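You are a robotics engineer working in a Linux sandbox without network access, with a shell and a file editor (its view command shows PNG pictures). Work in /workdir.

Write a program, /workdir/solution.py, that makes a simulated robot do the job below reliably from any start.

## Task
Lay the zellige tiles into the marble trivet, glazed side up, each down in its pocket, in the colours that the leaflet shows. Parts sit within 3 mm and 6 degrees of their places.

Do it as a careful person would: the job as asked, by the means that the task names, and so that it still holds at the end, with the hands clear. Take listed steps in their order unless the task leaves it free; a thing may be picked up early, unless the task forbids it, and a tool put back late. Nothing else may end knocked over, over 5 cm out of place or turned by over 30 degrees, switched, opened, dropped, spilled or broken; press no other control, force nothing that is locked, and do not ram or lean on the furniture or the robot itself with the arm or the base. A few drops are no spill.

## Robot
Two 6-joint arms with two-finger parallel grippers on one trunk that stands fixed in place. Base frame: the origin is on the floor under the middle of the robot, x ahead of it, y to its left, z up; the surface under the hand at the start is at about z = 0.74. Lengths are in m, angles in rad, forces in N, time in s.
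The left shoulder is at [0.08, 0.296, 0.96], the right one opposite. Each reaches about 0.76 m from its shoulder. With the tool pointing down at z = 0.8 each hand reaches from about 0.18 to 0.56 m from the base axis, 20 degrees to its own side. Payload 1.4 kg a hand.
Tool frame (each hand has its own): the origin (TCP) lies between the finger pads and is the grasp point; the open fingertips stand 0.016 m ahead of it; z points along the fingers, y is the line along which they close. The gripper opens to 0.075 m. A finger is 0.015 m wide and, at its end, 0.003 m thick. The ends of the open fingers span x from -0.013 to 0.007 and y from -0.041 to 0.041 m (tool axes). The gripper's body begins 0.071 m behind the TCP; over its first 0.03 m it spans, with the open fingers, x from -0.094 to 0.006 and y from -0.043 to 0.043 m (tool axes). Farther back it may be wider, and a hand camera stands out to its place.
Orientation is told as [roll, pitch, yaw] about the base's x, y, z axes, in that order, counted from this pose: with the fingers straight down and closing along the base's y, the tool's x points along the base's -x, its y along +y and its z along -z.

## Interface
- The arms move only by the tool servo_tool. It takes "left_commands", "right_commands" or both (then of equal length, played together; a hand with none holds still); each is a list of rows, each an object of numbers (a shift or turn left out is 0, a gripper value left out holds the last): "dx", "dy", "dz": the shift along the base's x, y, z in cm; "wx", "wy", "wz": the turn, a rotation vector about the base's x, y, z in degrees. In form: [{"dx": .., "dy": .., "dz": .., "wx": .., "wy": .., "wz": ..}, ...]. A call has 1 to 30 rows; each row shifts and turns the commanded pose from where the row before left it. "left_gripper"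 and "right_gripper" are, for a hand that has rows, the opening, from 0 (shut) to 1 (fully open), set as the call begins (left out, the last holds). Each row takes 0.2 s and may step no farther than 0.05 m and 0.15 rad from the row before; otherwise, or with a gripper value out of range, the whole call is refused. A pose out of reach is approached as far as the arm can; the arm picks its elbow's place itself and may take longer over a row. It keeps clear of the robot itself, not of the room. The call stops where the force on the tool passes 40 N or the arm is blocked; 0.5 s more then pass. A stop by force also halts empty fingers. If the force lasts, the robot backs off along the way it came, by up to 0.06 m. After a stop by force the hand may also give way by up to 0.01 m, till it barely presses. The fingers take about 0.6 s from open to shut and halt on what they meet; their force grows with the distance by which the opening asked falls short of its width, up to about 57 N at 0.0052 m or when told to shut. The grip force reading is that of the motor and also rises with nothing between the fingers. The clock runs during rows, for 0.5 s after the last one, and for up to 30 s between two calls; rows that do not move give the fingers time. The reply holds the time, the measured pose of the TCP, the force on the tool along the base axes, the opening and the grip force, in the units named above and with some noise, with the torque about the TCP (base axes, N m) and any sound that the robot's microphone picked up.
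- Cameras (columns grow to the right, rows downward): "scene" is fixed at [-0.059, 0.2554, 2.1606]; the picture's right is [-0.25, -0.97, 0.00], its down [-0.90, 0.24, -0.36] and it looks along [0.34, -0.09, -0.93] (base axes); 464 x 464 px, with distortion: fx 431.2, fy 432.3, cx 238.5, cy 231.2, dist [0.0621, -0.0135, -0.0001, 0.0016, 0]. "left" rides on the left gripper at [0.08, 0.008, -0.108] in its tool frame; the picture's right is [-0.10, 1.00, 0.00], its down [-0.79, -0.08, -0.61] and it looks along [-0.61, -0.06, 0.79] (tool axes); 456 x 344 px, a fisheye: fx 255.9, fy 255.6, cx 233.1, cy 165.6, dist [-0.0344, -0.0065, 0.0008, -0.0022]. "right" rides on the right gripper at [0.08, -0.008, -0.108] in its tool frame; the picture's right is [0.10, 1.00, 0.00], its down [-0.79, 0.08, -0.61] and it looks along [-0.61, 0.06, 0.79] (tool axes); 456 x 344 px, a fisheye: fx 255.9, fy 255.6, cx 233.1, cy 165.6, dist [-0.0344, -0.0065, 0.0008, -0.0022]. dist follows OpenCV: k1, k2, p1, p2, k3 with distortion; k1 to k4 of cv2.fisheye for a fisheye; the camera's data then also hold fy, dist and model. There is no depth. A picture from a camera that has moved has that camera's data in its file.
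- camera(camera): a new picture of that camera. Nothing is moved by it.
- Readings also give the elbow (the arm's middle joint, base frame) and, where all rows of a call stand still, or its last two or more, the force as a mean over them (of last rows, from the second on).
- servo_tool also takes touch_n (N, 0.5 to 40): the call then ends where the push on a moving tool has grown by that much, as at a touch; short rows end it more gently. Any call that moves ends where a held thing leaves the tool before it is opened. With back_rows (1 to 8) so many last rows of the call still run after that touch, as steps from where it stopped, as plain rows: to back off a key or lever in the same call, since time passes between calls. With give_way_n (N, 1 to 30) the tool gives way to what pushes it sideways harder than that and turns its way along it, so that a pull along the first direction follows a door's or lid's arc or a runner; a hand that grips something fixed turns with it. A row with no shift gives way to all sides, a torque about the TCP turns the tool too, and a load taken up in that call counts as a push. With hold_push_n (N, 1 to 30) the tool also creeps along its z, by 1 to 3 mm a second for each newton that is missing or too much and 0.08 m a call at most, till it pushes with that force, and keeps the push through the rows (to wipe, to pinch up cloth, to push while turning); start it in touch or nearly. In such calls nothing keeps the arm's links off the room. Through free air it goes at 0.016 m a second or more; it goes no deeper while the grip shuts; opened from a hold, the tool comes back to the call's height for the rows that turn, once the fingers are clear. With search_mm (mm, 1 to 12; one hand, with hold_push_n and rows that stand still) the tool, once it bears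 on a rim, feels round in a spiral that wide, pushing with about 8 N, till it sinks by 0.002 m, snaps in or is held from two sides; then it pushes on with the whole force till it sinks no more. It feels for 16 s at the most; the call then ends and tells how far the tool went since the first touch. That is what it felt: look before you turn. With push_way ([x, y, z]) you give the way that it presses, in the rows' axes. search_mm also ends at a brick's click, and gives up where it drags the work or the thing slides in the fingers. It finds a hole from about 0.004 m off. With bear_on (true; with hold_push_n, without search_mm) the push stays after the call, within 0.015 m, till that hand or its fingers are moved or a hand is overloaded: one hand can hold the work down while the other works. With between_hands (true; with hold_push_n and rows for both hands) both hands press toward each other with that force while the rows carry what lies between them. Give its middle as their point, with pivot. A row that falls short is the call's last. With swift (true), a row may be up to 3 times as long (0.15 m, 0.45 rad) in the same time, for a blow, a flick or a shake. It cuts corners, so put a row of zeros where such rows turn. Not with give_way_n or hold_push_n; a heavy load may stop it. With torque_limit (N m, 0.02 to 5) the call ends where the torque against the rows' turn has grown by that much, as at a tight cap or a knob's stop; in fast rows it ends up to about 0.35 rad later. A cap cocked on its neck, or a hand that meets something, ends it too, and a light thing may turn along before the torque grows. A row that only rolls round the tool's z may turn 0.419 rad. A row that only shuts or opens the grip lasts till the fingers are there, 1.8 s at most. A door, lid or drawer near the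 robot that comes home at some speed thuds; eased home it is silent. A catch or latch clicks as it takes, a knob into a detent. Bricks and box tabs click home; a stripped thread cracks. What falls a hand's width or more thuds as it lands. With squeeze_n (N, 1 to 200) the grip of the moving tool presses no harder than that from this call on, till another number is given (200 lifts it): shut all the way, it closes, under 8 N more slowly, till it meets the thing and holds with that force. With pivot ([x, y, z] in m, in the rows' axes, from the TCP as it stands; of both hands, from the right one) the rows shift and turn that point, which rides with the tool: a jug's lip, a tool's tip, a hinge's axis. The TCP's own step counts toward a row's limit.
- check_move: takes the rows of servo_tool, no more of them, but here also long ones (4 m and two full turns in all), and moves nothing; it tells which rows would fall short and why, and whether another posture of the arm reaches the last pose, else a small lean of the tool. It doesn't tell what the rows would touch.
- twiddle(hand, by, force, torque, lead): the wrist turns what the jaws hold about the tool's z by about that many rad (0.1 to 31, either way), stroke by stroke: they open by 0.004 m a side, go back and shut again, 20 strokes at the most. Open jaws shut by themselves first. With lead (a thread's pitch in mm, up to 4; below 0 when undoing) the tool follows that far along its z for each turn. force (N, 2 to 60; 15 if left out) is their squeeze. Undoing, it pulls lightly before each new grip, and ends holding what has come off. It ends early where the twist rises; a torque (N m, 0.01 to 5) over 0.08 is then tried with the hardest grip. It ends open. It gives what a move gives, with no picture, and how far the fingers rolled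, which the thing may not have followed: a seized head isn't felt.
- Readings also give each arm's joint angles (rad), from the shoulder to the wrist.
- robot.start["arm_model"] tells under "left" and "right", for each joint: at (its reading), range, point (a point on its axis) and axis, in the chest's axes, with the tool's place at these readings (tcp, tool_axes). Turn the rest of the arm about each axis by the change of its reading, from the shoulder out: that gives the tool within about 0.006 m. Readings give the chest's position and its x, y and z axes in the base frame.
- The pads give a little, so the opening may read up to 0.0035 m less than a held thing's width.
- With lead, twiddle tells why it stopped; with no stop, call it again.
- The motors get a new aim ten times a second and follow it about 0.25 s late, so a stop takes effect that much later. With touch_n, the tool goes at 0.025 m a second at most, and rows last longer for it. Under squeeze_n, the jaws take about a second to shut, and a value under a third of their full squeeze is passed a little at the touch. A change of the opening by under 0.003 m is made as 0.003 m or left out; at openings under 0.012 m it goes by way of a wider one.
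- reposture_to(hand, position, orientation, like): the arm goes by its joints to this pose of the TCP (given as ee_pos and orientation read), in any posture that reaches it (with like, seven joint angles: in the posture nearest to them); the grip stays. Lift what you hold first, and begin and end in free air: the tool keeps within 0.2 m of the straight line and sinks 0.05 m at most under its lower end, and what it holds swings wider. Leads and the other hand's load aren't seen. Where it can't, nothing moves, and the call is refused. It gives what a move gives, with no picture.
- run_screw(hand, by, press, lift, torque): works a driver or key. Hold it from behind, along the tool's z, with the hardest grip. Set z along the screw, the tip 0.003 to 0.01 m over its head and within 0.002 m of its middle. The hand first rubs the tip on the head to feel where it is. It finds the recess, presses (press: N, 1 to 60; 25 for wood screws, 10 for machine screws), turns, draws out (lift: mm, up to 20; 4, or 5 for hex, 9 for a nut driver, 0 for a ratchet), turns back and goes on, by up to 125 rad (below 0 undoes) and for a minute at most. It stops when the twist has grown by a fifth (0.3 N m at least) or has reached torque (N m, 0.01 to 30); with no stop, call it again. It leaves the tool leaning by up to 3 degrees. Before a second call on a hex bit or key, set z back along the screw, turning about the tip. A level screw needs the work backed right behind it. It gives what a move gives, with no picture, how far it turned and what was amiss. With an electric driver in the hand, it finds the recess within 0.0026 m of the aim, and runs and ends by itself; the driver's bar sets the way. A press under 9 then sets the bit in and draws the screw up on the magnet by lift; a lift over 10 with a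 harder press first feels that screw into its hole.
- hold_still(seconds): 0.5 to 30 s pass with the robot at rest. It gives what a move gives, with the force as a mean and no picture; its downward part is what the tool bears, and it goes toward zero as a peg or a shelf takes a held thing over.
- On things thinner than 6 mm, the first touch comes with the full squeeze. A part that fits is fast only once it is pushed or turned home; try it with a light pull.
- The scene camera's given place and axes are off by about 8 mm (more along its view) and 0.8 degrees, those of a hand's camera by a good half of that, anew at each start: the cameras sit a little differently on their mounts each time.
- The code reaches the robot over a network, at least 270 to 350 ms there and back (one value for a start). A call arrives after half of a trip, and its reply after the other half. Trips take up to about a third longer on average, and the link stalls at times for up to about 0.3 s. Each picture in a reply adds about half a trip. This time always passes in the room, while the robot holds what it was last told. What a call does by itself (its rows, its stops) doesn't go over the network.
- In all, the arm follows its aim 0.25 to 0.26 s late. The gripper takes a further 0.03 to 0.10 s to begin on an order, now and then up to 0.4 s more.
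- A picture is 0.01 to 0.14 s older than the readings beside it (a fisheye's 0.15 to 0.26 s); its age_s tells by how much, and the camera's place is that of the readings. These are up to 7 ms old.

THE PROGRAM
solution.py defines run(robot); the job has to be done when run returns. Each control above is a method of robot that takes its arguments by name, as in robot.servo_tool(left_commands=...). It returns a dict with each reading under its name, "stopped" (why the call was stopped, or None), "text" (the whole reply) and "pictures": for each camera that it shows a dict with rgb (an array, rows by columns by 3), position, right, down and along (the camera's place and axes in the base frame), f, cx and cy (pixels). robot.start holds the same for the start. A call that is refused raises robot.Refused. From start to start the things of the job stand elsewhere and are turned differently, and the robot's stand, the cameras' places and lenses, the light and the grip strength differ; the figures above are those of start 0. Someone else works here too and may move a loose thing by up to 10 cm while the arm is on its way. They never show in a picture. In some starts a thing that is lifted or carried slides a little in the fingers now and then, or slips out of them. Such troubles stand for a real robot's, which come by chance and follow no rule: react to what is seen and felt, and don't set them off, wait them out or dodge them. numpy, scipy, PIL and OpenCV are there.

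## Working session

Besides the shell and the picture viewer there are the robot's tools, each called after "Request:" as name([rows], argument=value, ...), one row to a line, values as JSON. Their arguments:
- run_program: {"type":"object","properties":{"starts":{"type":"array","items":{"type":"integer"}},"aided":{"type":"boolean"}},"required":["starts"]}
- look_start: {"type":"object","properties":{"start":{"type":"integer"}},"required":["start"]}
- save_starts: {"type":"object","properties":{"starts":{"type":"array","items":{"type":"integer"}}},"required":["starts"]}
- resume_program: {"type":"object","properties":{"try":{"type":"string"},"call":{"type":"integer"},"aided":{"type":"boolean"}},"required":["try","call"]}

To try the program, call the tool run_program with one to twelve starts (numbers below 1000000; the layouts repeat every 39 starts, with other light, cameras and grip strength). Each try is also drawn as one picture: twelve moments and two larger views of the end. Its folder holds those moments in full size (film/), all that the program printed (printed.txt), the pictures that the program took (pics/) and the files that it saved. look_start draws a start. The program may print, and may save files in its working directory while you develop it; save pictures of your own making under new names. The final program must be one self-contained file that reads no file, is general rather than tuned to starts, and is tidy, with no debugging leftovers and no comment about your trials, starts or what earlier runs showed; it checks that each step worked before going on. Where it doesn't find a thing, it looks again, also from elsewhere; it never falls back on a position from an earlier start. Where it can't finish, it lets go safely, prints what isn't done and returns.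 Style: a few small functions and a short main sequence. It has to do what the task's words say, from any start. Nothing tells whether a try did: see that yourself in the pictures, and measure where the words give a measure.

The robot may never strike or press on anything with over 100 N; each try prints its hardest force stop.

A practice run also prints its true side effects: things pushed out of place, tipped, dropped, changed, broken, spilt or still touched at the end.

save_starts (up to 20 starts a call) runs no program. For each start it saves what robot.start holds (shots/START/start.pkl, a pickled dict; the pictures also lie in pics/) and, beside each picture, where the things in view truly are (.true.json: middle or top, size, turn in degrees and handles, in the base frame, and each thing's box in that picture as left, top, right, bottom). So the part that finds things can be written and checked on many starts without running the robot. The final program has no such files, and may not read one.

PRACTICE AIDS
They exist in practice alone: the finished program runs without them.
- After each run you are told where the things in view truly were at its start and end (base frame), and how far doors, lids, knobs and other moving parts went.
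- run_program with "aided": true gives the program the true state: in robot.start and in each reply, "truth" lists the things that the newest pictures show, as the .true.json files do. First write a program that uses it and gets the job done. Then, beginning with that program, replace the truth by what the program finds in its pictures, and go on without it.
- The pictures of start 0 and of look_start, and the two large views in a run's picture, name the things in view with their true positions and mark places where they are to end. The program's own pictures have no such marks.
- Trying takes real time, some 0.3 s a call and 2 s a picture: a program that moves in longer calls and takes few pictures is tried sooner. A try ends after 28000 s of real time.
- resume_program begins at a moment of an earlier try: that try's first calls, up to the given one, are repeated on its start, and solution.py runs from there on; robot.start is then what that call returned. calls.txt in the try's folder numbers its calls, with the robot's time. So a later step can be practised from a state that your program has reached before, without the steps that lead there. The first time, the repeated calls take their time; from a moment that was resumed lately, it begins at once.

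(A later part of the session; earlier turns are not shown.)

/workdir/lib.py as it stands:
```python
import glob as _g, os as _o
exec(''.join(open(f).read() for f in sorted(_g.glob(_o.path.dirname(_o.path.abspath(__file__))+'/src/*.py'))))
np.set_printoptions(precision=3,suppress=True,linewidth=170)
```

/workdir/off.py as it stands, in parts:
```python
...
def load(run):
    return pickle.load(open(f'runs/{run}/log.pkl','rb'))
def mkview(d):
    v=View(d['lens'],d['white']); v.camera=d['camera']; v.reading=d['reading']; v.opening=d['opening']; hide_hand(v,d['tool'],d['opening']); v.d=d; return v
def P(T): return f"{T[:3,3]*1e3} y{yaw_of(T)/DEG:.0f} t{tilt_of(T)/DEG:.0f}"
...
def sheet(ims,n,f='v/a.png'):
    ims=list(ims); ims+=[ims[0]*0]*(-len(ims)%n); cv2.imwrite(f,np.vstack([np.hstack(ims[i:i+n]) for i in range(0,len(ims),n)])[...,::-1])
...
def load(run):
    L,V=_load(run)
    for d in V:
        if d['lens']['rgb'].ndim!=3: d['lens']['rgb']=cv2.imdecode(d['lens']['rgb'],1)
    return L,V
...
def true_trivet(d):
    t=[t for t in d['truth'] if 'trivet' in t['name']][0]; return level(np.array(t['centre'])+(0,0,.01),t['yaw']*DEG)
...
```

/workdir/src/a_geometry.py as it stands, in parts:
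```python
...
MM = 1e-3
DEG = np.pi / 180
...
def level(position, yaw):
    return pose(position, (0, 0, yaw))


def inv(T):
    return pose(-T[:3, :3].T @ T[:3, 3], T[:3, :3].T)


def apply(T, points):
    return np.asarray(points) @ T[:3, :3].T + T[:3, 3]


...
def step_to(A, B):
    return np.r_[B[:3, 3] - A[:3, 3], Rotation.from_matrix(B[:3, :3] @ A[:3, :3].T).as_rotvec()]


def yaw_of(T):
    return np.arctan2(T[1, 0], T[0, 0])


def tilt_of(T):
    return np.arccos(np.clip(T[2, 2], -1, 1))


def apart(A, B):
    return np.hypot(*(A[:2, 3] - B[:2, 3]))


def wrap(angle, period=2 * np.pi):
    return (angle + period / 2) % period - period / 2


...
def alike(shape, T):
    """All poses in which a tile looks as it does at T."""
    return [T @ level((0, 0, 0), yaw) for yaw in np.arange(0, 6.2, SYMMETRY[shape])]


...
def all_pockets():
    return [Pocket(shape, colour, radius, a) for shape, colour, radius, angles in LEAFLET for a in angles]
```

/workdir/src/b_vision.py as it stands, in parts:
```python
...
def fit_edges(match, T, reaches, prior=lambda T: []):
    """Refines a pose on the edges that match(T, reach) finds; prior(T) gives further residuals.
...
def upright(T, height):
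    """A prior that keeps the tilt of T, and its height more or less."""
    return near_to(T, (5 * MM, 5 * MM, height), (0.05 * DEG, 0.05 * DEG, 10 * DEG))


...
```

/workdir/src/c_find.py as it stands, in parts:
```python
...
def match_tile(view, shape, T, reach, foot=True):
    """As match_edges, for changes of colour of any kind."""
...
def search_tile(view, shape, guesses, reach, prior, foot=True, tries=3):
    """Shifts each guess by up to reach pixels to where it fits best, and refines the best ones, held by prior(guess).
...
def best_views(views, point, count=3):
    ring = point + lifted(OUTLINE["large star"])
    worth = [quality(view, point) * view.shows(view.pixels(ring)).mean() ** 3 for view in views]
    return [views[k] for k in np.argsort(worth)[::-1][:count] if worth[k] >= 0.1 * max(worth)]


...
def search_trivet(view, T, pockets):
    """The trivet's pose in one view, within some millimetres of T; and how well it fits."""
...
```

```bash
cd /workdir && cat > s4.py <<'E'
from off import *
import sys
def perp(v,T,S):
    m=(T-S)[:3,3]; ray=(S-v.camera)[:3,3]; d=np.linalg.norm(ray); ray/=d; side=np.cross(ray,(0,0,1)); side/=np.linalg.norm(side); up=np.cross(side,ray)
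    return m@up*1e3,m@side*1e3, np.degrees(np.arccos(-ray[2])), d*1e3
for run in sys.argv[1:]:
    L,V=load(run); s=[l for l in L if l['kind']=='survey'][-1]
    views=[mkview(V[k]) for k in s['views']]; pockets=all_pockets()
    for p,f in zip(pockets,s['filled']): p.filled=f
    bv=best_views(views,s['trivet'][:3,3],4); Ts=[search_trivet(v,s['trivet'],pockets) for v in bv]
    print(run,[round(t[1],2) for t in Ts],[views.index(v) for v in bv])
    for p in pockets:
        row=''
        for v,(T,_) in zip(bv,Ts):
            seat=T@p.seat; F,_,c=search_tile(v,p.shape,[seat],8,lambda T:upright(T,.05*MM),foot=False); u,sd,th,d=perp(v,F,seat)
            row+=f' | {u:5.1f}{sd:5.1f} y{wrap(yaw_of(F)-yaw_of(seat))/DEG:4.0f} c{c:.2f} t{th:2.0f} d{d:3.0f}'
        print(f'{p.name[:22]:22}',row)
E
python3 s4.py 027_start33
```

```text
027_start33 [np.float64(0.73), np.float64(0.78), np.float64(0.78), np.float64(0.69)] [4, 10, 11, 5]
red large star at 0 de  |  -0.8 -0.1 y   0 c0.86 t35 d293 |   0.4 -0.4 y   0 c0.81 t39 d299 |  -0.1 -0.9 y   2 c0.77 t44 d393 |  -1.6 -0.0 y   1 c0.62 t42 d389
blue petal at 22.5 deg  |  -0.7  0.2 y   2 c0.90 t38 d304 |  -1.1 -0.5 y  -0 c0.93 t46 d335 |   0.5 -0.4 y   0 c0.87 t50 d438 |  16.0  9.5 y   0 c0.01 t46 d415
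blue petal at 112.5 de  |   0.1  0.5 y  -1 c0.95 t23 d262 |  -0.3  0.4 y   1 c0.94 t45 d328 |   0.5 -0.5 y  -2 c0.87 t46 d407 |   1.5  0.1 y   1 c0.84 t35 d356
blue petal at 202.5 de  |   0.2 -0.4 y  -0 c0.94 t35 d295 |   0.1  0.8 y  -2 c0.96 t31 d272 |  -0.5  0.2 y  -1 c0.93 t36 d353 |   0.1 -0.1 y   1 c0.88 t38 d371
blue petal at 292.5 de  |  -0.6  0.1 y   0 c0.91 t44 d333 |  -0.7  0.2 y   0 c0.94 t34 d281 |  -7.7-11.0 y   6 c0.08 t43 d388 |  -1.2 -0.3 y  -3 c0.83 t47 d428
green petal at 67.5 de  |   0.9  1.4 y   3 c0.84 t30 d277 |  -0.6  0.9 y   3 c0.81 t47 d342 |  -0.7  1.1 y   6 c0.78 t49 d433 |  10.7  7.1 y   0 c-0.06 t41 d384
green petal at 157.5 d  |   0.5 -0.8 y   1 c0.95 t27 d270 |  -0.1  1.0 y   0 c0.95 t39 d299 |  -0.3  1.3 y  -2 c0.90 t41 d374 |   0.4 -0.1 y   2 c0.90 t34 d351
green petal at 247.5 d  |   0.1 -0.2 y  -1 c0.94 t41 d320 |  -0.5  0.2 y   1 c0.91 t28 d264 |   0.6 -0.7 y  -1 c0.84 t38 d359 |   0.4  1.3 y   2 c0.84 t44 d404
green petal at 337.5 d  |  -1.1  0.3 y   1 c0.91 t43 d327 |  -0.4 -0.6 y  -1 c0.90 t42 d311 |  11.6  6.9 y   0 c0.00 t48 d420 |   0.0  0.0 y   0 c0.84 t48 d433
yellow diamond at 0 de  |  -3.4  0.4 y  -4 c0.82 t44 d335 |  -0.8  0.2 y  -5 c0.87 t47 d344 |  11.3 10.8 y   0 c0.35 t52 d456 |  11.0-13.3 y   0 c0.39 t50 d449
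yellow diamond at 90 d  |  -0.1  0.2 y  -1 c0.90 t22 d258 |  -0.2  0.8 y   1 c0.89 t50 d361 |  -0.3 -1.5 y  -1 c0.87 t50 d441 |   1.2  0.7 y  -1 c0.94 t36 d362
yellow diamond at 180   |  -1.0 -1.7 y  -1 c0.92 t31 d281 |   0.0  2.1 y  -0 c0.95 t34 d282 |   0.8  1.1 y   1 c0.92 t35 d346 |   0.6 -2.4 y  -1 c0.91 t33 d346
yellow diamond at 270   |   0.6 -1.8 y   4 c0.82 t47 d352 |  -0.9  2.3 y  -0 c0.85 t26 d260 |   5.6  0.9 y   0 c0.76 t39 d365 |   1.7  2.8 y  -0 c0.68 t48 d437
black diamond at 45 de  |   0.1 -0.2 y   3 c0.77 t35 d295 |  -0.6 -0.5 y  -1 c0.87 t51 d367 |  -4.0 -2.3 y  -2 c0.62 t52 d466 |   4.0  6.0 y   0 c-0.09 t45 d411
black diamond at 135 d  |  -0.8 -0.0 y   0 c0.98 t18 d252 |   0.2 -0.3 y  -0 c0.93 t45 d328 |  -0.3 -1.0 y   0 c0.86 t44 d393 |  -1.4 -0.4 y   1 c0.91 t29 d332
black diamond at 225 d  |  -0.6  0.1 y  -1 c0.90 t42 d322 |   0.5 -0.2 y  -2 c0.93 t22 d251 |  -0.3  0.5 y   1 c0.85 t32 d333 |  -1.0  2.7 y  -7 c0.80 t42 d391
black diamond at 315 d  |  -2.9 -0.7 y  -4 c0.80 t48 d357 |  -0.2 -0.6 y  -1 c0.92 t39 d300 |   0.0  0.0 y   0 c-0.03 t47 d416 |   0.0  0.0 y   0 c0.90 t51 d460
red small star at 0 de  |  -1.2 -0.6 y  -1 c0.65 t49 d368 |  -1.1 -0.1 y  -1 c0.83 t52 d378 |  -0.6 15.6 y   0 c0.70 t55 d496 |  -9.8  9.4 y   0 c0.63 t53 d489
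red small star at 180   |   2.3 -9.1 y   0 c-0.00 t34 d289 |   0.4  9.1 y   0 c0.14 t36 d288 |   0.4  0.3 y  -0 c0.80 t31 d331 |  -0.4 -0.5 y  -1 c0.81 t29 d332
```

```bash
cd /workdir && grep -v '^    trivet\|^       ' runs/027_start33/trace.txt | grep -B24 -A2 'insert True \[[^]]*  3\.[14] ' | cut -c1-170
```

```text
   felt -2.8 F 8.9
    locate v85 0.89 [-0.5  0.9  0.1  0.   0.   1.4]  err[-6.  -8.5 -2.3] tilt 0/0
    locate v86 0.90 [-0.   1.8  0.   0.  -0.  -0.3]  err[-6.  -6.6 -2.2] tilt 0/0
   lined 2 el1.25 [ 1.7 -1.   6.1 -1.1] [-0.3 -2.   0.9  0.4]
   width 29.0 held [-2.1  0.   0.8]
    -> green petal at 67.5 degrees [449.6  69.5 769.5] y70 t0
    see v87 0.89 [ 0.1  0.4  0.7  1.3 -0.5 -0. ]  err[ 1.4 -3.9 -3.1] tilt 2/0
    see v88 0.89 [-0.3  0.  -0.1  0.6 -0.2 -0. ]  err[ 0.7 -3.3 -2.9] tilt 0/2
    see v89 0.93 [-0.1 -0.  -0.   0.3 -0.1 -0. ]  err[ 0.4 -2.4 -3.5] tilt 1/2
    see v90 0.92 [ 0.   0.   0.   0.1 -0.  -0. ]  err[ 0.3 -2.9 -3. ] tilt 0/3
   lined 4 el0.86 [-1.9  0.5  3.1  0.1] [ 0.1 -1.  -1.5 -0.1] [ 0.7 -0.8  1.  -0.1] [-0.3 -0.2 -0.4 -0. ]
    see v91 0.75 [ 0.2  0.1  0.1 -0.3  0.1 -0. ]  err[ 0.1 -3.2 -4.4] tilt 1/3
   insert False [ 0.1  0.1  2.7 -0.6 -0.2 -0.1] F [1.8 2.2 8.3] w29.0
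    see v92 0.92 [ 0.1 -0.  -0.  -0.2  0.1 -0. ]  err[ 2.5 -4.6 -3.6] tilt 0/3
    see v93 0.91 [-0.2 -0.  -0.1  0.1 -0.1 -0. ]  err[ 1.9 -4.4 -2.8] tilt 0/3
    see v94 0.91 [-0.  -0.  -0.   0.1 -0.  -0. ]  err[ 2.1 -4.6 -2.9] tilt 0/3
    see v95 0.93 [ 0. -0. -0.  0. -0. -0.]  err[ 1.8 -4.3 -3.6] tilt 1/2
   lined 4 el0.90 [-0.1  1.7  4.8  0. ] [-1.8  0.2 -2.1 -0.1] [-0.5 -1.1 -1.6 -0.2] [ 0.9  0.1  2.7 -0.3]
    see v96 0.79 [ 0.1  0.   0.1 -0.1  0.  -0. ]  err[ 1.9 -3.8 -3.8] tilt 0/2
   insert False [ 0.4 -0.5  3.   0.2 -0.2 -0.2] F [-2.3 -1.5  4.6] w29.0
    see v97 0.93 [-0.1 -0.  -0.1  0.  -0.  -0. ]  err[ 0.1 -2.7 -2.8] tilt 0/3
    see v98 0.94 [-0.   0.  -0.  -0.1  0.  -0. ]  err[-0.  -2.5 -3.8] tilt 0/2
   lined 2 el0.90 [ 0.  -0.9  1.5 -0.1] [ 0.8  0.1  1.7 -0.1]
    see v99 0.79 [ 0.1  0.   0.1 -0.1  0.  -0. ]  err[ 0.  -2.  -3.9] tilt 0/3
   insert True [ 0.  -0.5  3.1 -0.  -0.1 -0.1] F [-0.7 -0.9  7.1] w29.0
    offset_in v100 0.76 [-1.  -1.3 -0.  -0.  -0.   3. ]  err[ 0.4 -5.7 -0.9] tilt 0/12
  study v101 yellow diamond 0.89 [471.4 404.  764.1] y139 t0  err[ 4.4 -9.  -0.4] tilt 0/0
--
   lined 1 el1.64 [-0.6 -0.4  2.1  0.2]
    see v117 0.75 [ 0.3 -0.   0.2 -0.   0.   0. ]  err[-1.  -5.7 -1.7] tilt 0/0
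   insert True [ 0.1  0.  -0.2  0.1 -0.3  0.2] F [-0.2 -0.5  9. ] w27.8
    offset_in v118 0.88 [-1.5 -1.   0.   0.  -0.   0.9]  err[-2.5 -5.2  0.4] tilt 0/0
t=942 call 393 right lean 10 w29 yellow diamond [ 459.  -248.   764.6] y92 t0
   felt -2.6 F 8.2
    locate v119 0.94 [ 0.2  2.3  0.1  0.  -0.   0.3]  err[-5.8 -5.7 -2.4] tilt 0/0
   lined 1 el1.67 [ 0.4 -1.9  3.  -0.2]
   width 27.8 held [-2.2  0.   0.7]
    -> yellow diamond at 270 degrees [431.7 -89.5 769.5] y92 t0
    see v120 0.90 [-0.2 -0.2 -0.3  0.2 -0.1 -0. ]  err[-1.9 -5.6 -3.6] tilt 0/0
   lined 1 el1.52 [ 0.3  0.1  3.2 -0. ]
    see v121 0.88 [-0.1  0.1  0.1  0.3 -0.2 -0. ]  err[-2.1 -5.1 -3.7] tilt 1/0
   insert False [-0.1 -0.3  4.2  0.5 -0.2 -0.2] F [-2.  -1.7  6.7] w27.8
    see v122 0.88 [-0.1  0.1  0.1  0.4 -0.2 -0. ]  err[-2.  -4.5 -2.7] tilt 1/1
    see v123 0.90 [-0.1  0.1  0.   0.3 -0.2 -0. ]  err[-1.9 -5.  -3. ] tilt 0/1
    see v124 0.87 [ 0.   0.2  0.2  0.5 -0.3 -0. ]  err[-2.8 -4.9 -2.9] tilt 1/2
    see v125 0.88 [-0.1 -0.1 -0.1  0.  -0.   0. ]  err[-2.7 -3.8 -2.9] tilt 0/2
   lined 4 el1.48 [-1.1  1.   1.8 -0. ] [1.  0.1 0.7 0. ] [-0.5 -1.  -0.   0. ] [-0.3 -0.9 -1.5  0.2]
    see v126 0.85 [-0.  -0.1 -0.1 -0.2  0.1  0. ]  err[-3.2 -4.9 -3.9] tilt 0/2
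   insert False [-0.6 -0.3  3.8 -0.3  0.2  0.3] F [-0.4  0.   7.5] w27.8
    see v127 0.88 [ 0.  0.  0. -0.  0.  0.]  err[-2.8 -4.7 -3.1] tilt 0/2
   lined 1 el1.48 [ 0.5 -0.3  2.6  0.1]
    see v128 0.88 [-0.1 -0.2 -0.2 -0.3  0.2  0. ]  err[-3.4 -5.3 -4.3] tilt 1/2
   insert True [ 0.1 -0.7  3.4 -0.5  0.3  0.2] F [ 0.4 -0.9  8.4] w27.8
    offset_in v129 0.83 [ 0.5 -2.4  0.   0.  -0.   3. ]  err[-2.7 -6.9 -2. ] tilt 0/20
t=1008 call 429 left lean 20 w29 yellow diamond [539.9 390.5 761.6] y91 t0
```

```bash
cd /workdir && cat > s5.py <<'E'
from off import *
L,V=load('027_start33')
for ks,sh in (((97,98,99,100),'petal'),((126,127,128,129),'diamond')):
    for k in ks:
        d=V[k]; tr=[true_trivet(x) for x in V[k::-1] if any('trivet' in t['name'] for t in x['truth'] or [])][0]
        t=min([t for t in d['truth'] if sh in t['name']],key=lambda t:np.linalg.norm(np.array(t['centre'])-d['tool'][:3,3]))
        print(k,d['who'],np.array(t['centre'])*1e3,{a:b for a,b in t.items() if a not in('centre','box','name','size')},'tool',P(d['tool']), d['opening'])
ims=[V[k]['lens']['rgb'][60:300,110:350] for k in (98,99,100,127,128,129)]
sheet([cv2.resize(i,None,fx=2,fy=2,interpolation=cv2.INTER_CUBIC) for i in ims],3)
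E
python3 s5.py
```

```text
97 line_up [450.  72. 777.] {'yaw': -109.0, 'tilt': 3, 'foot_top_z': [0.767, 0.788]} tool [448.7  64.2 791.8] y-110 t162 0.029
98 line_up [451.  73. 778.] {'yaw': -109.0, 'tilt': 2, 'foot_top_z': [0.768, 0.787]} tool [449.4  65.3 791.7] y-110 t162 0.029
99 insert [450.  72. 768.] {'yaw': -109.0, 'tilt': 3, 'foot_top_z': [0.758, 0.778]} tool [448.4  64.8 781.5] y-110 t162 0.029
100 lay [450.  75. 764.] {'yaw': -106.0, 'tilt': 12, 'foot_top_z': [0.749, 0.78]} tool [450.1  65.2 817.3] y-110 t161 0.0371
126 insert [434. -86. 768.] {'yaw': -86.0, 'tilt': 2, 'foot_top_z': [0.758, 0.778]} tool [429.7 -93.9 782.2] y-120 t172 0.0278
127 line_up [435. -86. 778.] {'yaw': -86.0, 'tilt': 2, 'foot_top_z': [0.769, 0.788]} tool [431.  -93.8 792.9] y-120 t172 0.0278
128 insert [435. -86. 768.] {'yaw': -86.0, 'tilt': 2, 'foot_top_z': [0.758, 0.778]} tool [430.5 -94.2 781.9] y-120 t172 0.0278
129 lay [435. -85. 764.] {'yaw': -84.0, 'tilt': 20, 'foot_top_z': [0.746, 0.782]} tool [430.6 -93.4 816. ] y-120 t172 0.0357
```

View /workdir/v/a.png

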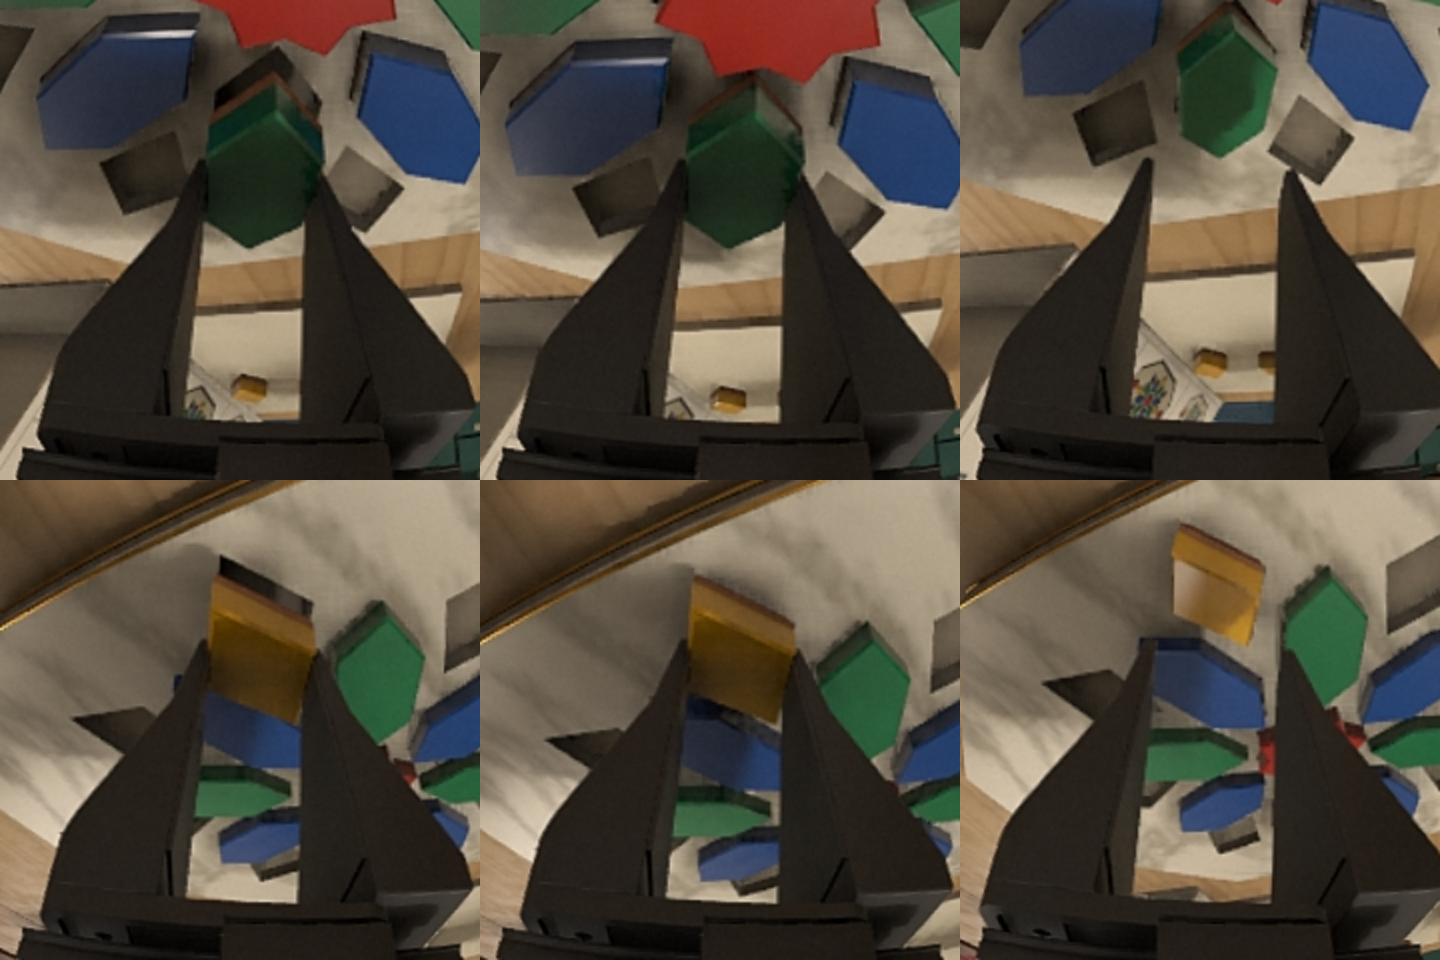

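```bash
cd /workdir && ls runs/*/log.pkl | wc -l; ls runs | tr '\n' ' '; cat > i1.py <<'E'
from off import *
import glob
rows=[]
for run in sorted(r.split('/')[1] for r in glob.glob('runs/02[3-9]*/log.pkl')):
    L,V=load(run); col=None
    for k,l in enumerate(L):
        if l['kind']!='see': continue
        d=V[l['view']]
        tr=[x for x in L[k:k+3] if x['kind']=='trivet' and x['views']==[l['view']]]
        if not tr or not d['truth']: continue
        tr=tr[0]
        pk=min([p for p in all_pockets() if p.shape==l['shape']],key=lambda p:apart(tr['T']@p.seat,l['T']))
        seat=min(alike(l['shape'],tr['T']@pk.seat),key=lambda S:abs(wrap(yaw_of(S)-yaw_of(l['T']))))
        W=[true_trivet(x) for x in V[l['view']::-1] if any('trivet' in t['name'] for t in x['truth'] or [])][0]
        W=W@level((0,0,0),np.pi*round(wrap(yaw_of(tr['T'])-yaw_of(W))/np.pi))
        c=apply(W@inv(tr['T'])@l['T'],(0,0,-.0085)); t=[t for t in d['truth'] if l['shape'] in t['name'] and np.linalg.norm(c-t['centre'])<.02]
        if not t: continue
        t=t[0]; tc=apply(tr['T']@inv(W),t['centre'])
        rows.append(dict(run=run,view=l['view'],d=d,who=d['who'],shape=l['shape'],colour=pk.colour,T=l['T'],guess=l['guess'],clear=l['share'],seat=seat,trivet=tr['T'],tshare=tr['share'],filled=tr['filled'],tc=tc,tz=t['centre'][2]*1e3-761,ttilt=t['tilt']))
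pickle.dump(rows,open('see.pkl','wb')); print(len(rows),sum(r['who']=='insert' for r in rows))
E
python3 i1.py; cat > i2.py <<'E'
from off import *
from multiprocessing import Pool
rows=pickle.load(open('see.pkl','rb'))
def axes(r):
    ray=(r['seat']-r['d']['camera'])[:3,3]; ray/=np.linalg.norm(ray); side=np.cross(ray,(0,0,1)); side/=np.linalg.norm(side); return np.array([ray,np.cross(side,ray),side])
for r in rows:
    A=axes(r); r['th']=np.arccos(-A[0,2])/DEG; r['q']=A@(r['T']-r['seat'])[:3,3]*1e3; r['err']=A@(apply(r['T'],(0,0,-.0085))-r['tc'])*1e3; r['z']=(r['T']-r['seat'])[2,3]*1e3
    r['toff']=A@(r['tc']-apply(r['seat'],(0,0,-.0085)))*1e3; r['ty']=(r['tc']-apply(r['seat'],(0,0,-.0085)))*1e3
if __name__=='__main__':
    for r in rows:
        if r['who']=='insert' and (r['tz']>1 or r['q'][1]>1.2 or r['z']>2 or abs(r['q'][2])>1.2): print(r['run'],r['view'],r['colour'],r['shape'],f"th{r['th']:.0f} clear{r['clear']:.2f} ts{r['tshare']:.2f} true z {r['tz']:.0f} tilt {r['ttilt']} off",r['ty'][:2],f"| est z {r['z']:.1f} tilt {tilt_of(inv(r['seat'])@r['T'])/DEG:.0f} q",r['q'],'err',r['err'])
    for run in sorted({r['run'] for r in rows}):
        for s in (1,-1):
            g=[r for r in rows if r['run']==run and r['who']=='insert' and r['d']['side']==s]
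            if g: print(run,s,'along-ray err',np.array([r['err'][0] for r in g]))
E
python3 i2.py
```

```text
59
003_start3 004_start0 005_start0 006_start0 007_start0 008_start0 009_start0 010_start2 010_start8 011_start0 012_start1 012_start20 012_start33 012_start6 013_start3 014_start10 014_start2 015_start0 015_start1 015_start11 015_start14 015_start21 015_start24 015_start28 015_start30 015_start31 015_start37 015_start38 015_start6 016_start28 017_start0 017_start11 017_start14 017_start21 017_start30 017_start31 017_start37 017_start38 018_start3 019_start10 019_start11 019_start14 019_start21 019_start25 019_start28 019_start31 019_start37 020_start3 021_start3 022_start3 023_start0 023_start10 023_start11 023_start28 023_start3 023_start30 024_start3 025_start33 026_start3 027_start10 027_start21 027_start33 027_start37 534 136
023_start0 30 red large star th46 clear0.73 ts0.99 true z 2 tilt 1 off [-0. -0.] | est z 2.9 tilt 2 q [-2.7  1.4  0.4] err [-1.5 -0.2  0.4]
023_start10 63 blue petal th67 clear0.85 ts0.82 true z 7 tilt 2 off [3.3 2.2] | est z 8.0 tilt 0 q [-3.1  7.4  0.4] err [-3.8 -0.5 -0.8]
023_start10 110 blue petal th65 clear0.63 ts0.78 true z 0 tilt 0 off [ 1.2 -1.3] | est z 2.4 tilt 1 q [-1.9  1.8 -0.1] err [-3.5  1.1  0. ]
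023_start10 238 black diamond th42 clear0.86 ts0.72 true z 3 tilt 1 off [-0.9 -0.7] | est z 1.9 tilt 1 q [-0.9  1.8  0.2] err [ 1.1 -0.4 -0.8]
023_start10 257 black diamond th67 clear0.76 ts0.62 true z 7 tilt 0 off [-4.1 -0.4] | est z 6.2 tilt 0 q [-2.7  5.6 -0.5] err [3.8 0.8 0.2]
023_start10 260 black diamond th69 clear0.64 ts0.64 true z 2 tilt 0 off [-1.1 -0.3] | est z 1.6 tilt 0 q [-0.3  1.5  0.3] err [1.4 0.1 0.2]
023_start28 104 yellow diamond th45 clear0.80 ts0.67 true z 0 tilt 1 off [ 0.1 -0.2] | est z 0.4 tilt 0 q [1.2 1.7 0.7] err [1.  1.5 0.5]
023_start28 147 yellow diamond th55 clear0.83 ts0.59 true z 7 tilt 2 off [1.4 3. ] | est z 9.0 tilt 1 q [-4.7  7.7 -0.3] err [-3.1  0.2  1.1]
023_start28 160 black diamond th43 clear0.71 ts0.74 true z 0 tilt 0 off [0.8 1. ] | est z 1.3 tilt 1 q [-0.6  1.3  0.1] err [-0.8  1.1  1.3]
023_start3 109 yellow diamond th42 clear0.54 ts0.80 true z 11 tilt 22 off [-6.2 -3.3] | est z 5.1 tilt 0 q [-4.9  2.3 -0.5] err [ 7.8 -0.1  1.7]
023_start3 112 yellow diamond th39 clear0.63 ts0.83 true z 11 tilt 22 off [0.9 1.6] | est z 2.4 tilt 0 q [-2.3  1.   0.3] err [ 5.2 -7.3  0.8]
023_start3 117 yellow diamond th52 clear0.77 ts0.66 true z 7 tilt 0 off [-2.6 -1.1] | est z 5.6 tilt 0 q [-3.2  4.6 -1.2] err [2.7 0.3 0.9]
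023_start3 131 yellow diamond th69 clear0.67 ts0.67 true z 1 tilt 0 off [ 1.2 -0.6] | est z 1.7 tilt 1 q [-0.7  1.6 -0.2] err [-1.6  0.1 -0.2]
023_start3 155 black diamond th43 clear0.72 ts0.69 true z 1 tilt 1 off [0.9 0. ] | est z -3.9 tilt 0 q [5.8 0.5 1.2] err [ 5.9 -0.8  0.8]
027_start10 91 green petal th23 clear0.91 ts0.92 true z 3 tilt 1 off [-0.8  0.3] | est z 0.9 tilt 1 q [-1.  0. -0.] err [ 1.7 -1.3  0.8]
027_start21 76 blue petal th73 clear0.58 ts0.79 true z 2 tilt 0 off [ 0.5 -0.5] | est z 1.4 tilt 1 q [-0.4  1.3 -0.7] err [-0.2 -0.8 -0.3]
027_start21 122 yellow diamond th71 clear0.58 ts0.64 true z 4 tilt 1 off [-0.3  2. ] | est z 2.2 tilt 1 q [ 1.8  2.9 -0.8] err [ 5.  -0.2 -0.2]
027_start21 127 yellow diamond th71 clear0.67 ts0.65 true z 3 tilt 1 off [-0.3  1. ] | est z 1.3 tilt 0 q [ 3.1  2.5 -0.3] err [ 4.9 -0.1 -0.1]
027_start21 132 yellow diamond th71 clear0.59 ts0.66 true z 4 tilt 1 off [-0.3  2. ] | est z 2.1 tilt 1 q [ 1.8  2.9 -0.4] err [ 5.  -0.3  0.2]
027_start21 135 yellow diamond th72 clear0.63 ts0.65 true z 1 tilt 1 off [-0.3  1. ] | est z 0.3 tilt 0 q [3.3 1.4 0. ] err [4.5 0.8 0.2]
027_start21 142 yellow diamond th76 clear0.54 ts0.69 true z 0 tilt 2 off [ 1.  -1.3] | est z 5.9 tilt 0 q [0.5 6.3 0.2] err [-1.   5.9 -0.2]
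027_start21 147 yellow diamond th74 clear0.22 ts0.70 true z 7 tilt 2 off [ 6.  -4.3] | est z 5.3 tilt 1 q [-2.   5.  -0.3] err [-7.  -3.8 -0.1]
027_start21 150 yellow diamond th78 clear0.58 ts0.65 true z 0 tilt 2 off [ 1.  -1.3] | est z 4.7 tilt 1 q [4.1 5.6 0.5] err [2.7 5.3 0.1]
027_start21 159 yellow diamond th74 clear0.74 ts0.71 true z 7 tilt 1 off [ 7.  -5.3] | est z 9.2 tilt 1 q [-3.4  8.6  0.2] err [-9.9 -0.5  0.2]
027_start21 162 yellow diamond th76 clear0.77 ts0.65 true z 7 tilt 3 off [10.  -5.3] | est z 7.6 tilt 2 q [ 4.9  9.1 -1.7] err [-3.9 -0.3  0.3]
027_start21 279 black diamond th61 clear0.89 ts0.60 true z 5 tilt 1 off [-0.8  0.8] | est z 4.6 tilt 0 q [-1.2  4.6 -1.2] err [ 1.7  0.5 -0.3]
027_start21 287 black diamond th64 clear0.91 ts0.63 true z 1 tilt 1 off [0.2 0.8] | est z 2.4 tilt 1 q [-3.3  1.1 -0.5] err [-3.2  0.   0.2]
027_start21 293 black diamond th67 clear0.66 ts0.64 true z 3 tilt 1 off [-0.2  0.2] | est z 1.9 tilt 1 q [ 0.7  2.3 -0.1] err [ 2.1 -0.3  0.2]
027_start21 295 black diamond th67 clear0.63 ts0.63 true z 3 tilt 0 off [-0.2 -0.8] | est z 1.8 tilt 1 q [0.4 2.1 0.7] err [ 2.  -0.5  0. ]
027_start21 301 black diamond th66 clear0.68 ts0.65 true z 3 tilt 0 off [-0.2 -0.8] | est z 1.8 tilt 0 q [0.6 2.2 0.1] err [ 2.  -0.4 -0.7]
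027_start21 303 black diamond th67 clear0.66 ts0.65 true z 3 tilt 0 off [ 0.8 -0.8] | est z 1.9 tilt 0 q [0.7 2.4 0.6] err [ 1.3 -0.6 -0.3]
027_start21 305 black diamond th67 clear0.69 ts0.64 true z 3 tilt 0 off [-0.2 -0.8] | est z 1.9 tilt 0 q [0.4 2.3 0.3] err [ 1.9 -0.4 -0.4]
027_start33 91 green petal th52 clear0.75 ts0.77 true z 7 tilt 3 off [-1.4 -3.3] | est z 2.7 tilt 1 q [-1.6  2.2  0. ] err [ 5.5 -1.2  0.6]
027_start33 96 green petal th53 clear0.79 ts0.77 true z 7 tilt 2 off [-1.4 -4.3] | est z 3.0 tilt 0 q [-2.1  2.2  0.5] err [ 5.8 -0.6  0.8]
027_start33 99 green petal th53 clear0.79 ts0.75 true z 7 tilt 3 off [-1.4 -4.3] | est z 3.1 tilt 0 q [-2.2  2.2  0.2] err [ 5.6 -0.7  0.5]
027_start33 115 yellow diamond th45 clear0.86 ts0.81 true z 8 tilt 0 off [-3.2 -2.8] | est z 5.2 tilt 0 q [-3.9  3.5  0.2] err [4.8 0.9 0.2]
027_start33 121 yellow diamond th45 clear0.88 ts0.76 true z 7 tilt 0 off [-1.2 -3.1] | est z 4.2 tilt 1 q [-3.2  2.8  0.1] err [ 4.2  0.3 -0. ]
027_start33 126 yellow diamond th43 clear0.85 ts0.77 true z 7 tilt 2 off [-1.2 -3.1] | est z 3.8 tilt 0 q [-3.2  2.2 -0.5] err [ 4.2 -0.2 -0.6]
027_start33 128 yellow diamond th43 clear0.88 ts0.77 true z 7 tilt 2 off [-0.2 -3.1] | est z 3.4 tilt 1 q [-2.9  1.9  0.4] err [ 4.2 -0.8 -0.6]
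027_start33 159 black diamond th44 clear0.83 ts0.73 true z 7 tilt 1 off [-3.6  0.3] | est z 3.7 tilt 1 q [-2.8  2.4 -0.2] err [ 4.8  0.1 -0.1]
027_start33 168 black diamond th34 clear0.81 ts0.75 true z 1 tilt 7 off [-1.2  0.4] | est z 1.0 tilt 0 q [-0.8  0.6  1.4] err [0.1 0.1 0.1]
027_start37 101 green petal th67 clear0.65 ts0.62 true z 2 tilt 1 off [-0.9 -0.3] | est z 0.1 tilt 1 q [1.  0.5 0.5] err [ 2.7 -0.9 -0.1]
023_start0 1 along-ray err [-1.5 -3.3 -1.5]
023_start10 1 along-ray err [-0.4 -1.1 -3.5  2.1 -1.2  1.6  1.1 -1.1]
023_start10 -1 along-ray err [ 3.6 -3.8 -2.7  2.7  1.8  2.6  1.9  3.8  1.4]
023_start11 1 along-ray err [1.7 2.7 2.5]
023_start11 -1 along-ray err [0.5]
023_start28 1 along-ray err [-1.4 -0.8  0.6  1.3  2.2 -0.1 -0.6 -0.8  0.7]
023_start28 -1 along-ray err [-0.6  1.4  0.5  1.  -3.1 -0.4  1. ]
023_start3 1 along-ray err [ 0.3  0.5 -1.6  0.2  0.2 -0.9 -1.6  0.2  0.3]
023_start3 -1 along-ray err [3.7 3.4 3.  5.2 7.8 5.2 2.7 0.2 5.9]
027_start10 1 along-ray err [-2.5 -0.2  0.2  1.7  0.2  1.6  0.1 -0.4  0.3]
027_start10 -1 along-ray err [-1.9  1.3  0.6  1.2  1.7  1.2]
027_start21 1 along-ray err [ 0.9 -2.   2.5 -0.2  0.6  2.9 -0.3  5.   4.9  5.   4.5 -1.  -7.   2.7 -9.9 -3.9  2.8  2.1  2.   2.   1.3  1.9]
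027_start21 -1 along-ray err [ 2.7  3.3  2.7  1.7 -3.2]
027_start33 1 along-ray err [ 2.2  1.6  4.7 -0.1  2.6  2.3  2.8  2.2  0.1]
027_start33 -1 along-ray err [4.1 1.9 5.5 5.8 5.6 4.8 1.3 4.2 4.2 4.2 4.8 4.6]
027_start37 1 along-ray err [-0.4 -0.9  0.5  1.1  2.7  4.2 -0.1  0.   0.4]
027_start37 -1 along-ray err [-0.1  1.6 -0.2  0.5  0.9  0.6]
```

```bash
cd /workdir && cat > i3.py <<'E'
from i2 import *
def f(r):
    v=mkview(r['d']); T0=r['T']; to_tool=inv(r['d']['tool']); held=to_tool@T0; out=[]
    for reaches in ((3,2,1.5,1.5),):
        prior=lambda T: step_to(held,to_tool@T)/(10*MM,10*MM,10*MM,.2*DEG,DEG,.2*DEG)
        T,_=fit_edges(lambda T,reach:[match_tile(v,r['shape'],T,reach)],T0,reaches,prior)
        out.append(axes(r)[0]@(apply(T,(0,0,-.0085))-r['tc'])*1e3)
    return out
air=[r for r in rows if r['who']!='insert' and r['clear']>.5 and r['ttilt']<6]
res=Pool(2).map(f,air)
import collections
G=collections.defaultdict(list)
for r,x in zip(air,res): r['free']=x[0]; G[r['colour'],r['shape']].append((x[0],r['err'][0],r['th']))
for k,v in sorted(G.items()):
    v=np.array(v); print(k,len(v),'free mean/sd',v[:,0].mean().round(1),v[:,0].std().round(1),'felt',v[:,1].mean().round(1),v[:,1].std().round(1),'slope vs th',np.polyfit(v[:,2],v[:,0],1)[0].round(2))
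for run in sorted({r['run'] for r in air}):
    for s in (1,-1):
        g=[r for r in air if r['run']==run and r['d']['side']==s]; last=None; o=''
        for r in g:
            key=tuple(np.round((inv(r['trivet'])@r['seat'])[:2,3],3))
            if key!=last: o+=f" {r['colour'][:3]}{r['shape'][0]}:{r['free']:.1f}"
            last=key
        print(run,s,o)
E
python3 i3.py
```

```text
('black', 'diamond') 76 free mean/sd -2.0 2.9 felt 1.1 2.3 slope vs th -0.05
('blue', 'petal') 104 free mean/sd -1.7 2.3 felt 0.3 2.3 slope vs th -0.07
('green', 'petal') 65 free mean/sd 1.2 2.2 felt 2.1 1.9 slope vs th 0.03
('red', 'large star') 25 free mean/sd -1.5 1.2 felt -0.6 1.5 slope vs th -0.1
('yellow', 'diamond') 105 free mean/sd -0.5 2.5 felt 1.1 2.5 slope vs th -0.0
023_start0 1  redl:-0.6 blup:-2.2 blup:-5.7
023_start0 -1 
023_start10 1  redl:-1.8 blup:-3.5 blup:-0.8 grep:-1.3 yeld:-0.8 yeld:0.6 blad:-4.1 blad:-2.5
023_start10 -1  blup:1.4 blup:-4.9 grep:2.3 grep:1.9 yeld:-0.3 yeld:-2.8 blad:-1.2
023_start11 1  redl:-0.9 blup:2.2 blup:1.1
023_start11 -1  blup:0.5
023_start28 1  redl:-0.9 blup:-5.0 blup:0.5 grep:1.0 grep:3.6 yeld:-0.8 yeld:-1.9 blad:-0.0 blad:-1.3
023_start28 -1  blup:-2.1 blup:-1.4 grep:0.5 yeld:3.4 yeld:-0.2 blad:0.3 yeld:-5.8
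023_start3 1  redl:-1.0 blup:-3.5 blup:-3.0 grep:0.4 grep:-0.4 yeld:-1.2 yeld:-2.6 blad:-0.2 blad:0.6
023_start3 -1  blup:2.7 blup:-1.0 grep:2.6 grep:1.4 yeld:1.9 blad:-2.2
027_start10 1  redl:-1.9 blup:-2.1 blup:1.2 grep:1.9 grep:-1.6 yeld:-0.0 yeld:-2.1 blad:-0.3 blad:1.3
027_start10 -1  blup:-1.2 blup:-0.7 grep:1.9 yeld:-0.4 yeld:1.4 blad:-1.2
027_start21 1  redl:0.6 blup:-4.5 blup:-3.6 blup:-5.2 grep:0.8 grep:1.3 yeld:-3.0 yeld:2.6 yeld:1.8 blad:-1.5 blad:-1.6
027_start21 -1  blup:-2.5 grep:-5.8 yeld:-4.2 blad:-4.6
027_start33 1  redl:0.6 blup:-1.8 blup:-2.3 grep:-0.2 grep:0.9 yeld:-0.6 yeld:4.6 blad:-1.2
027_start33 -1  blup:0.2 blup:0.5 grep:1.5 yeld:-1.4 yeld:1.8 blad:3.2
027_start37 1  redl:-0.7 blup:-3.1 blup:1.0 grep:0.5 grep:1.9 yeld:-2.1 yeld:-0.6 blad:-4.3 blad:-2.2
027_start37 -1  blup:-0.4 blup:-3.6 grep:-0.7 yeld:-1.7 yeld:-0.1 blad:-0.2
```

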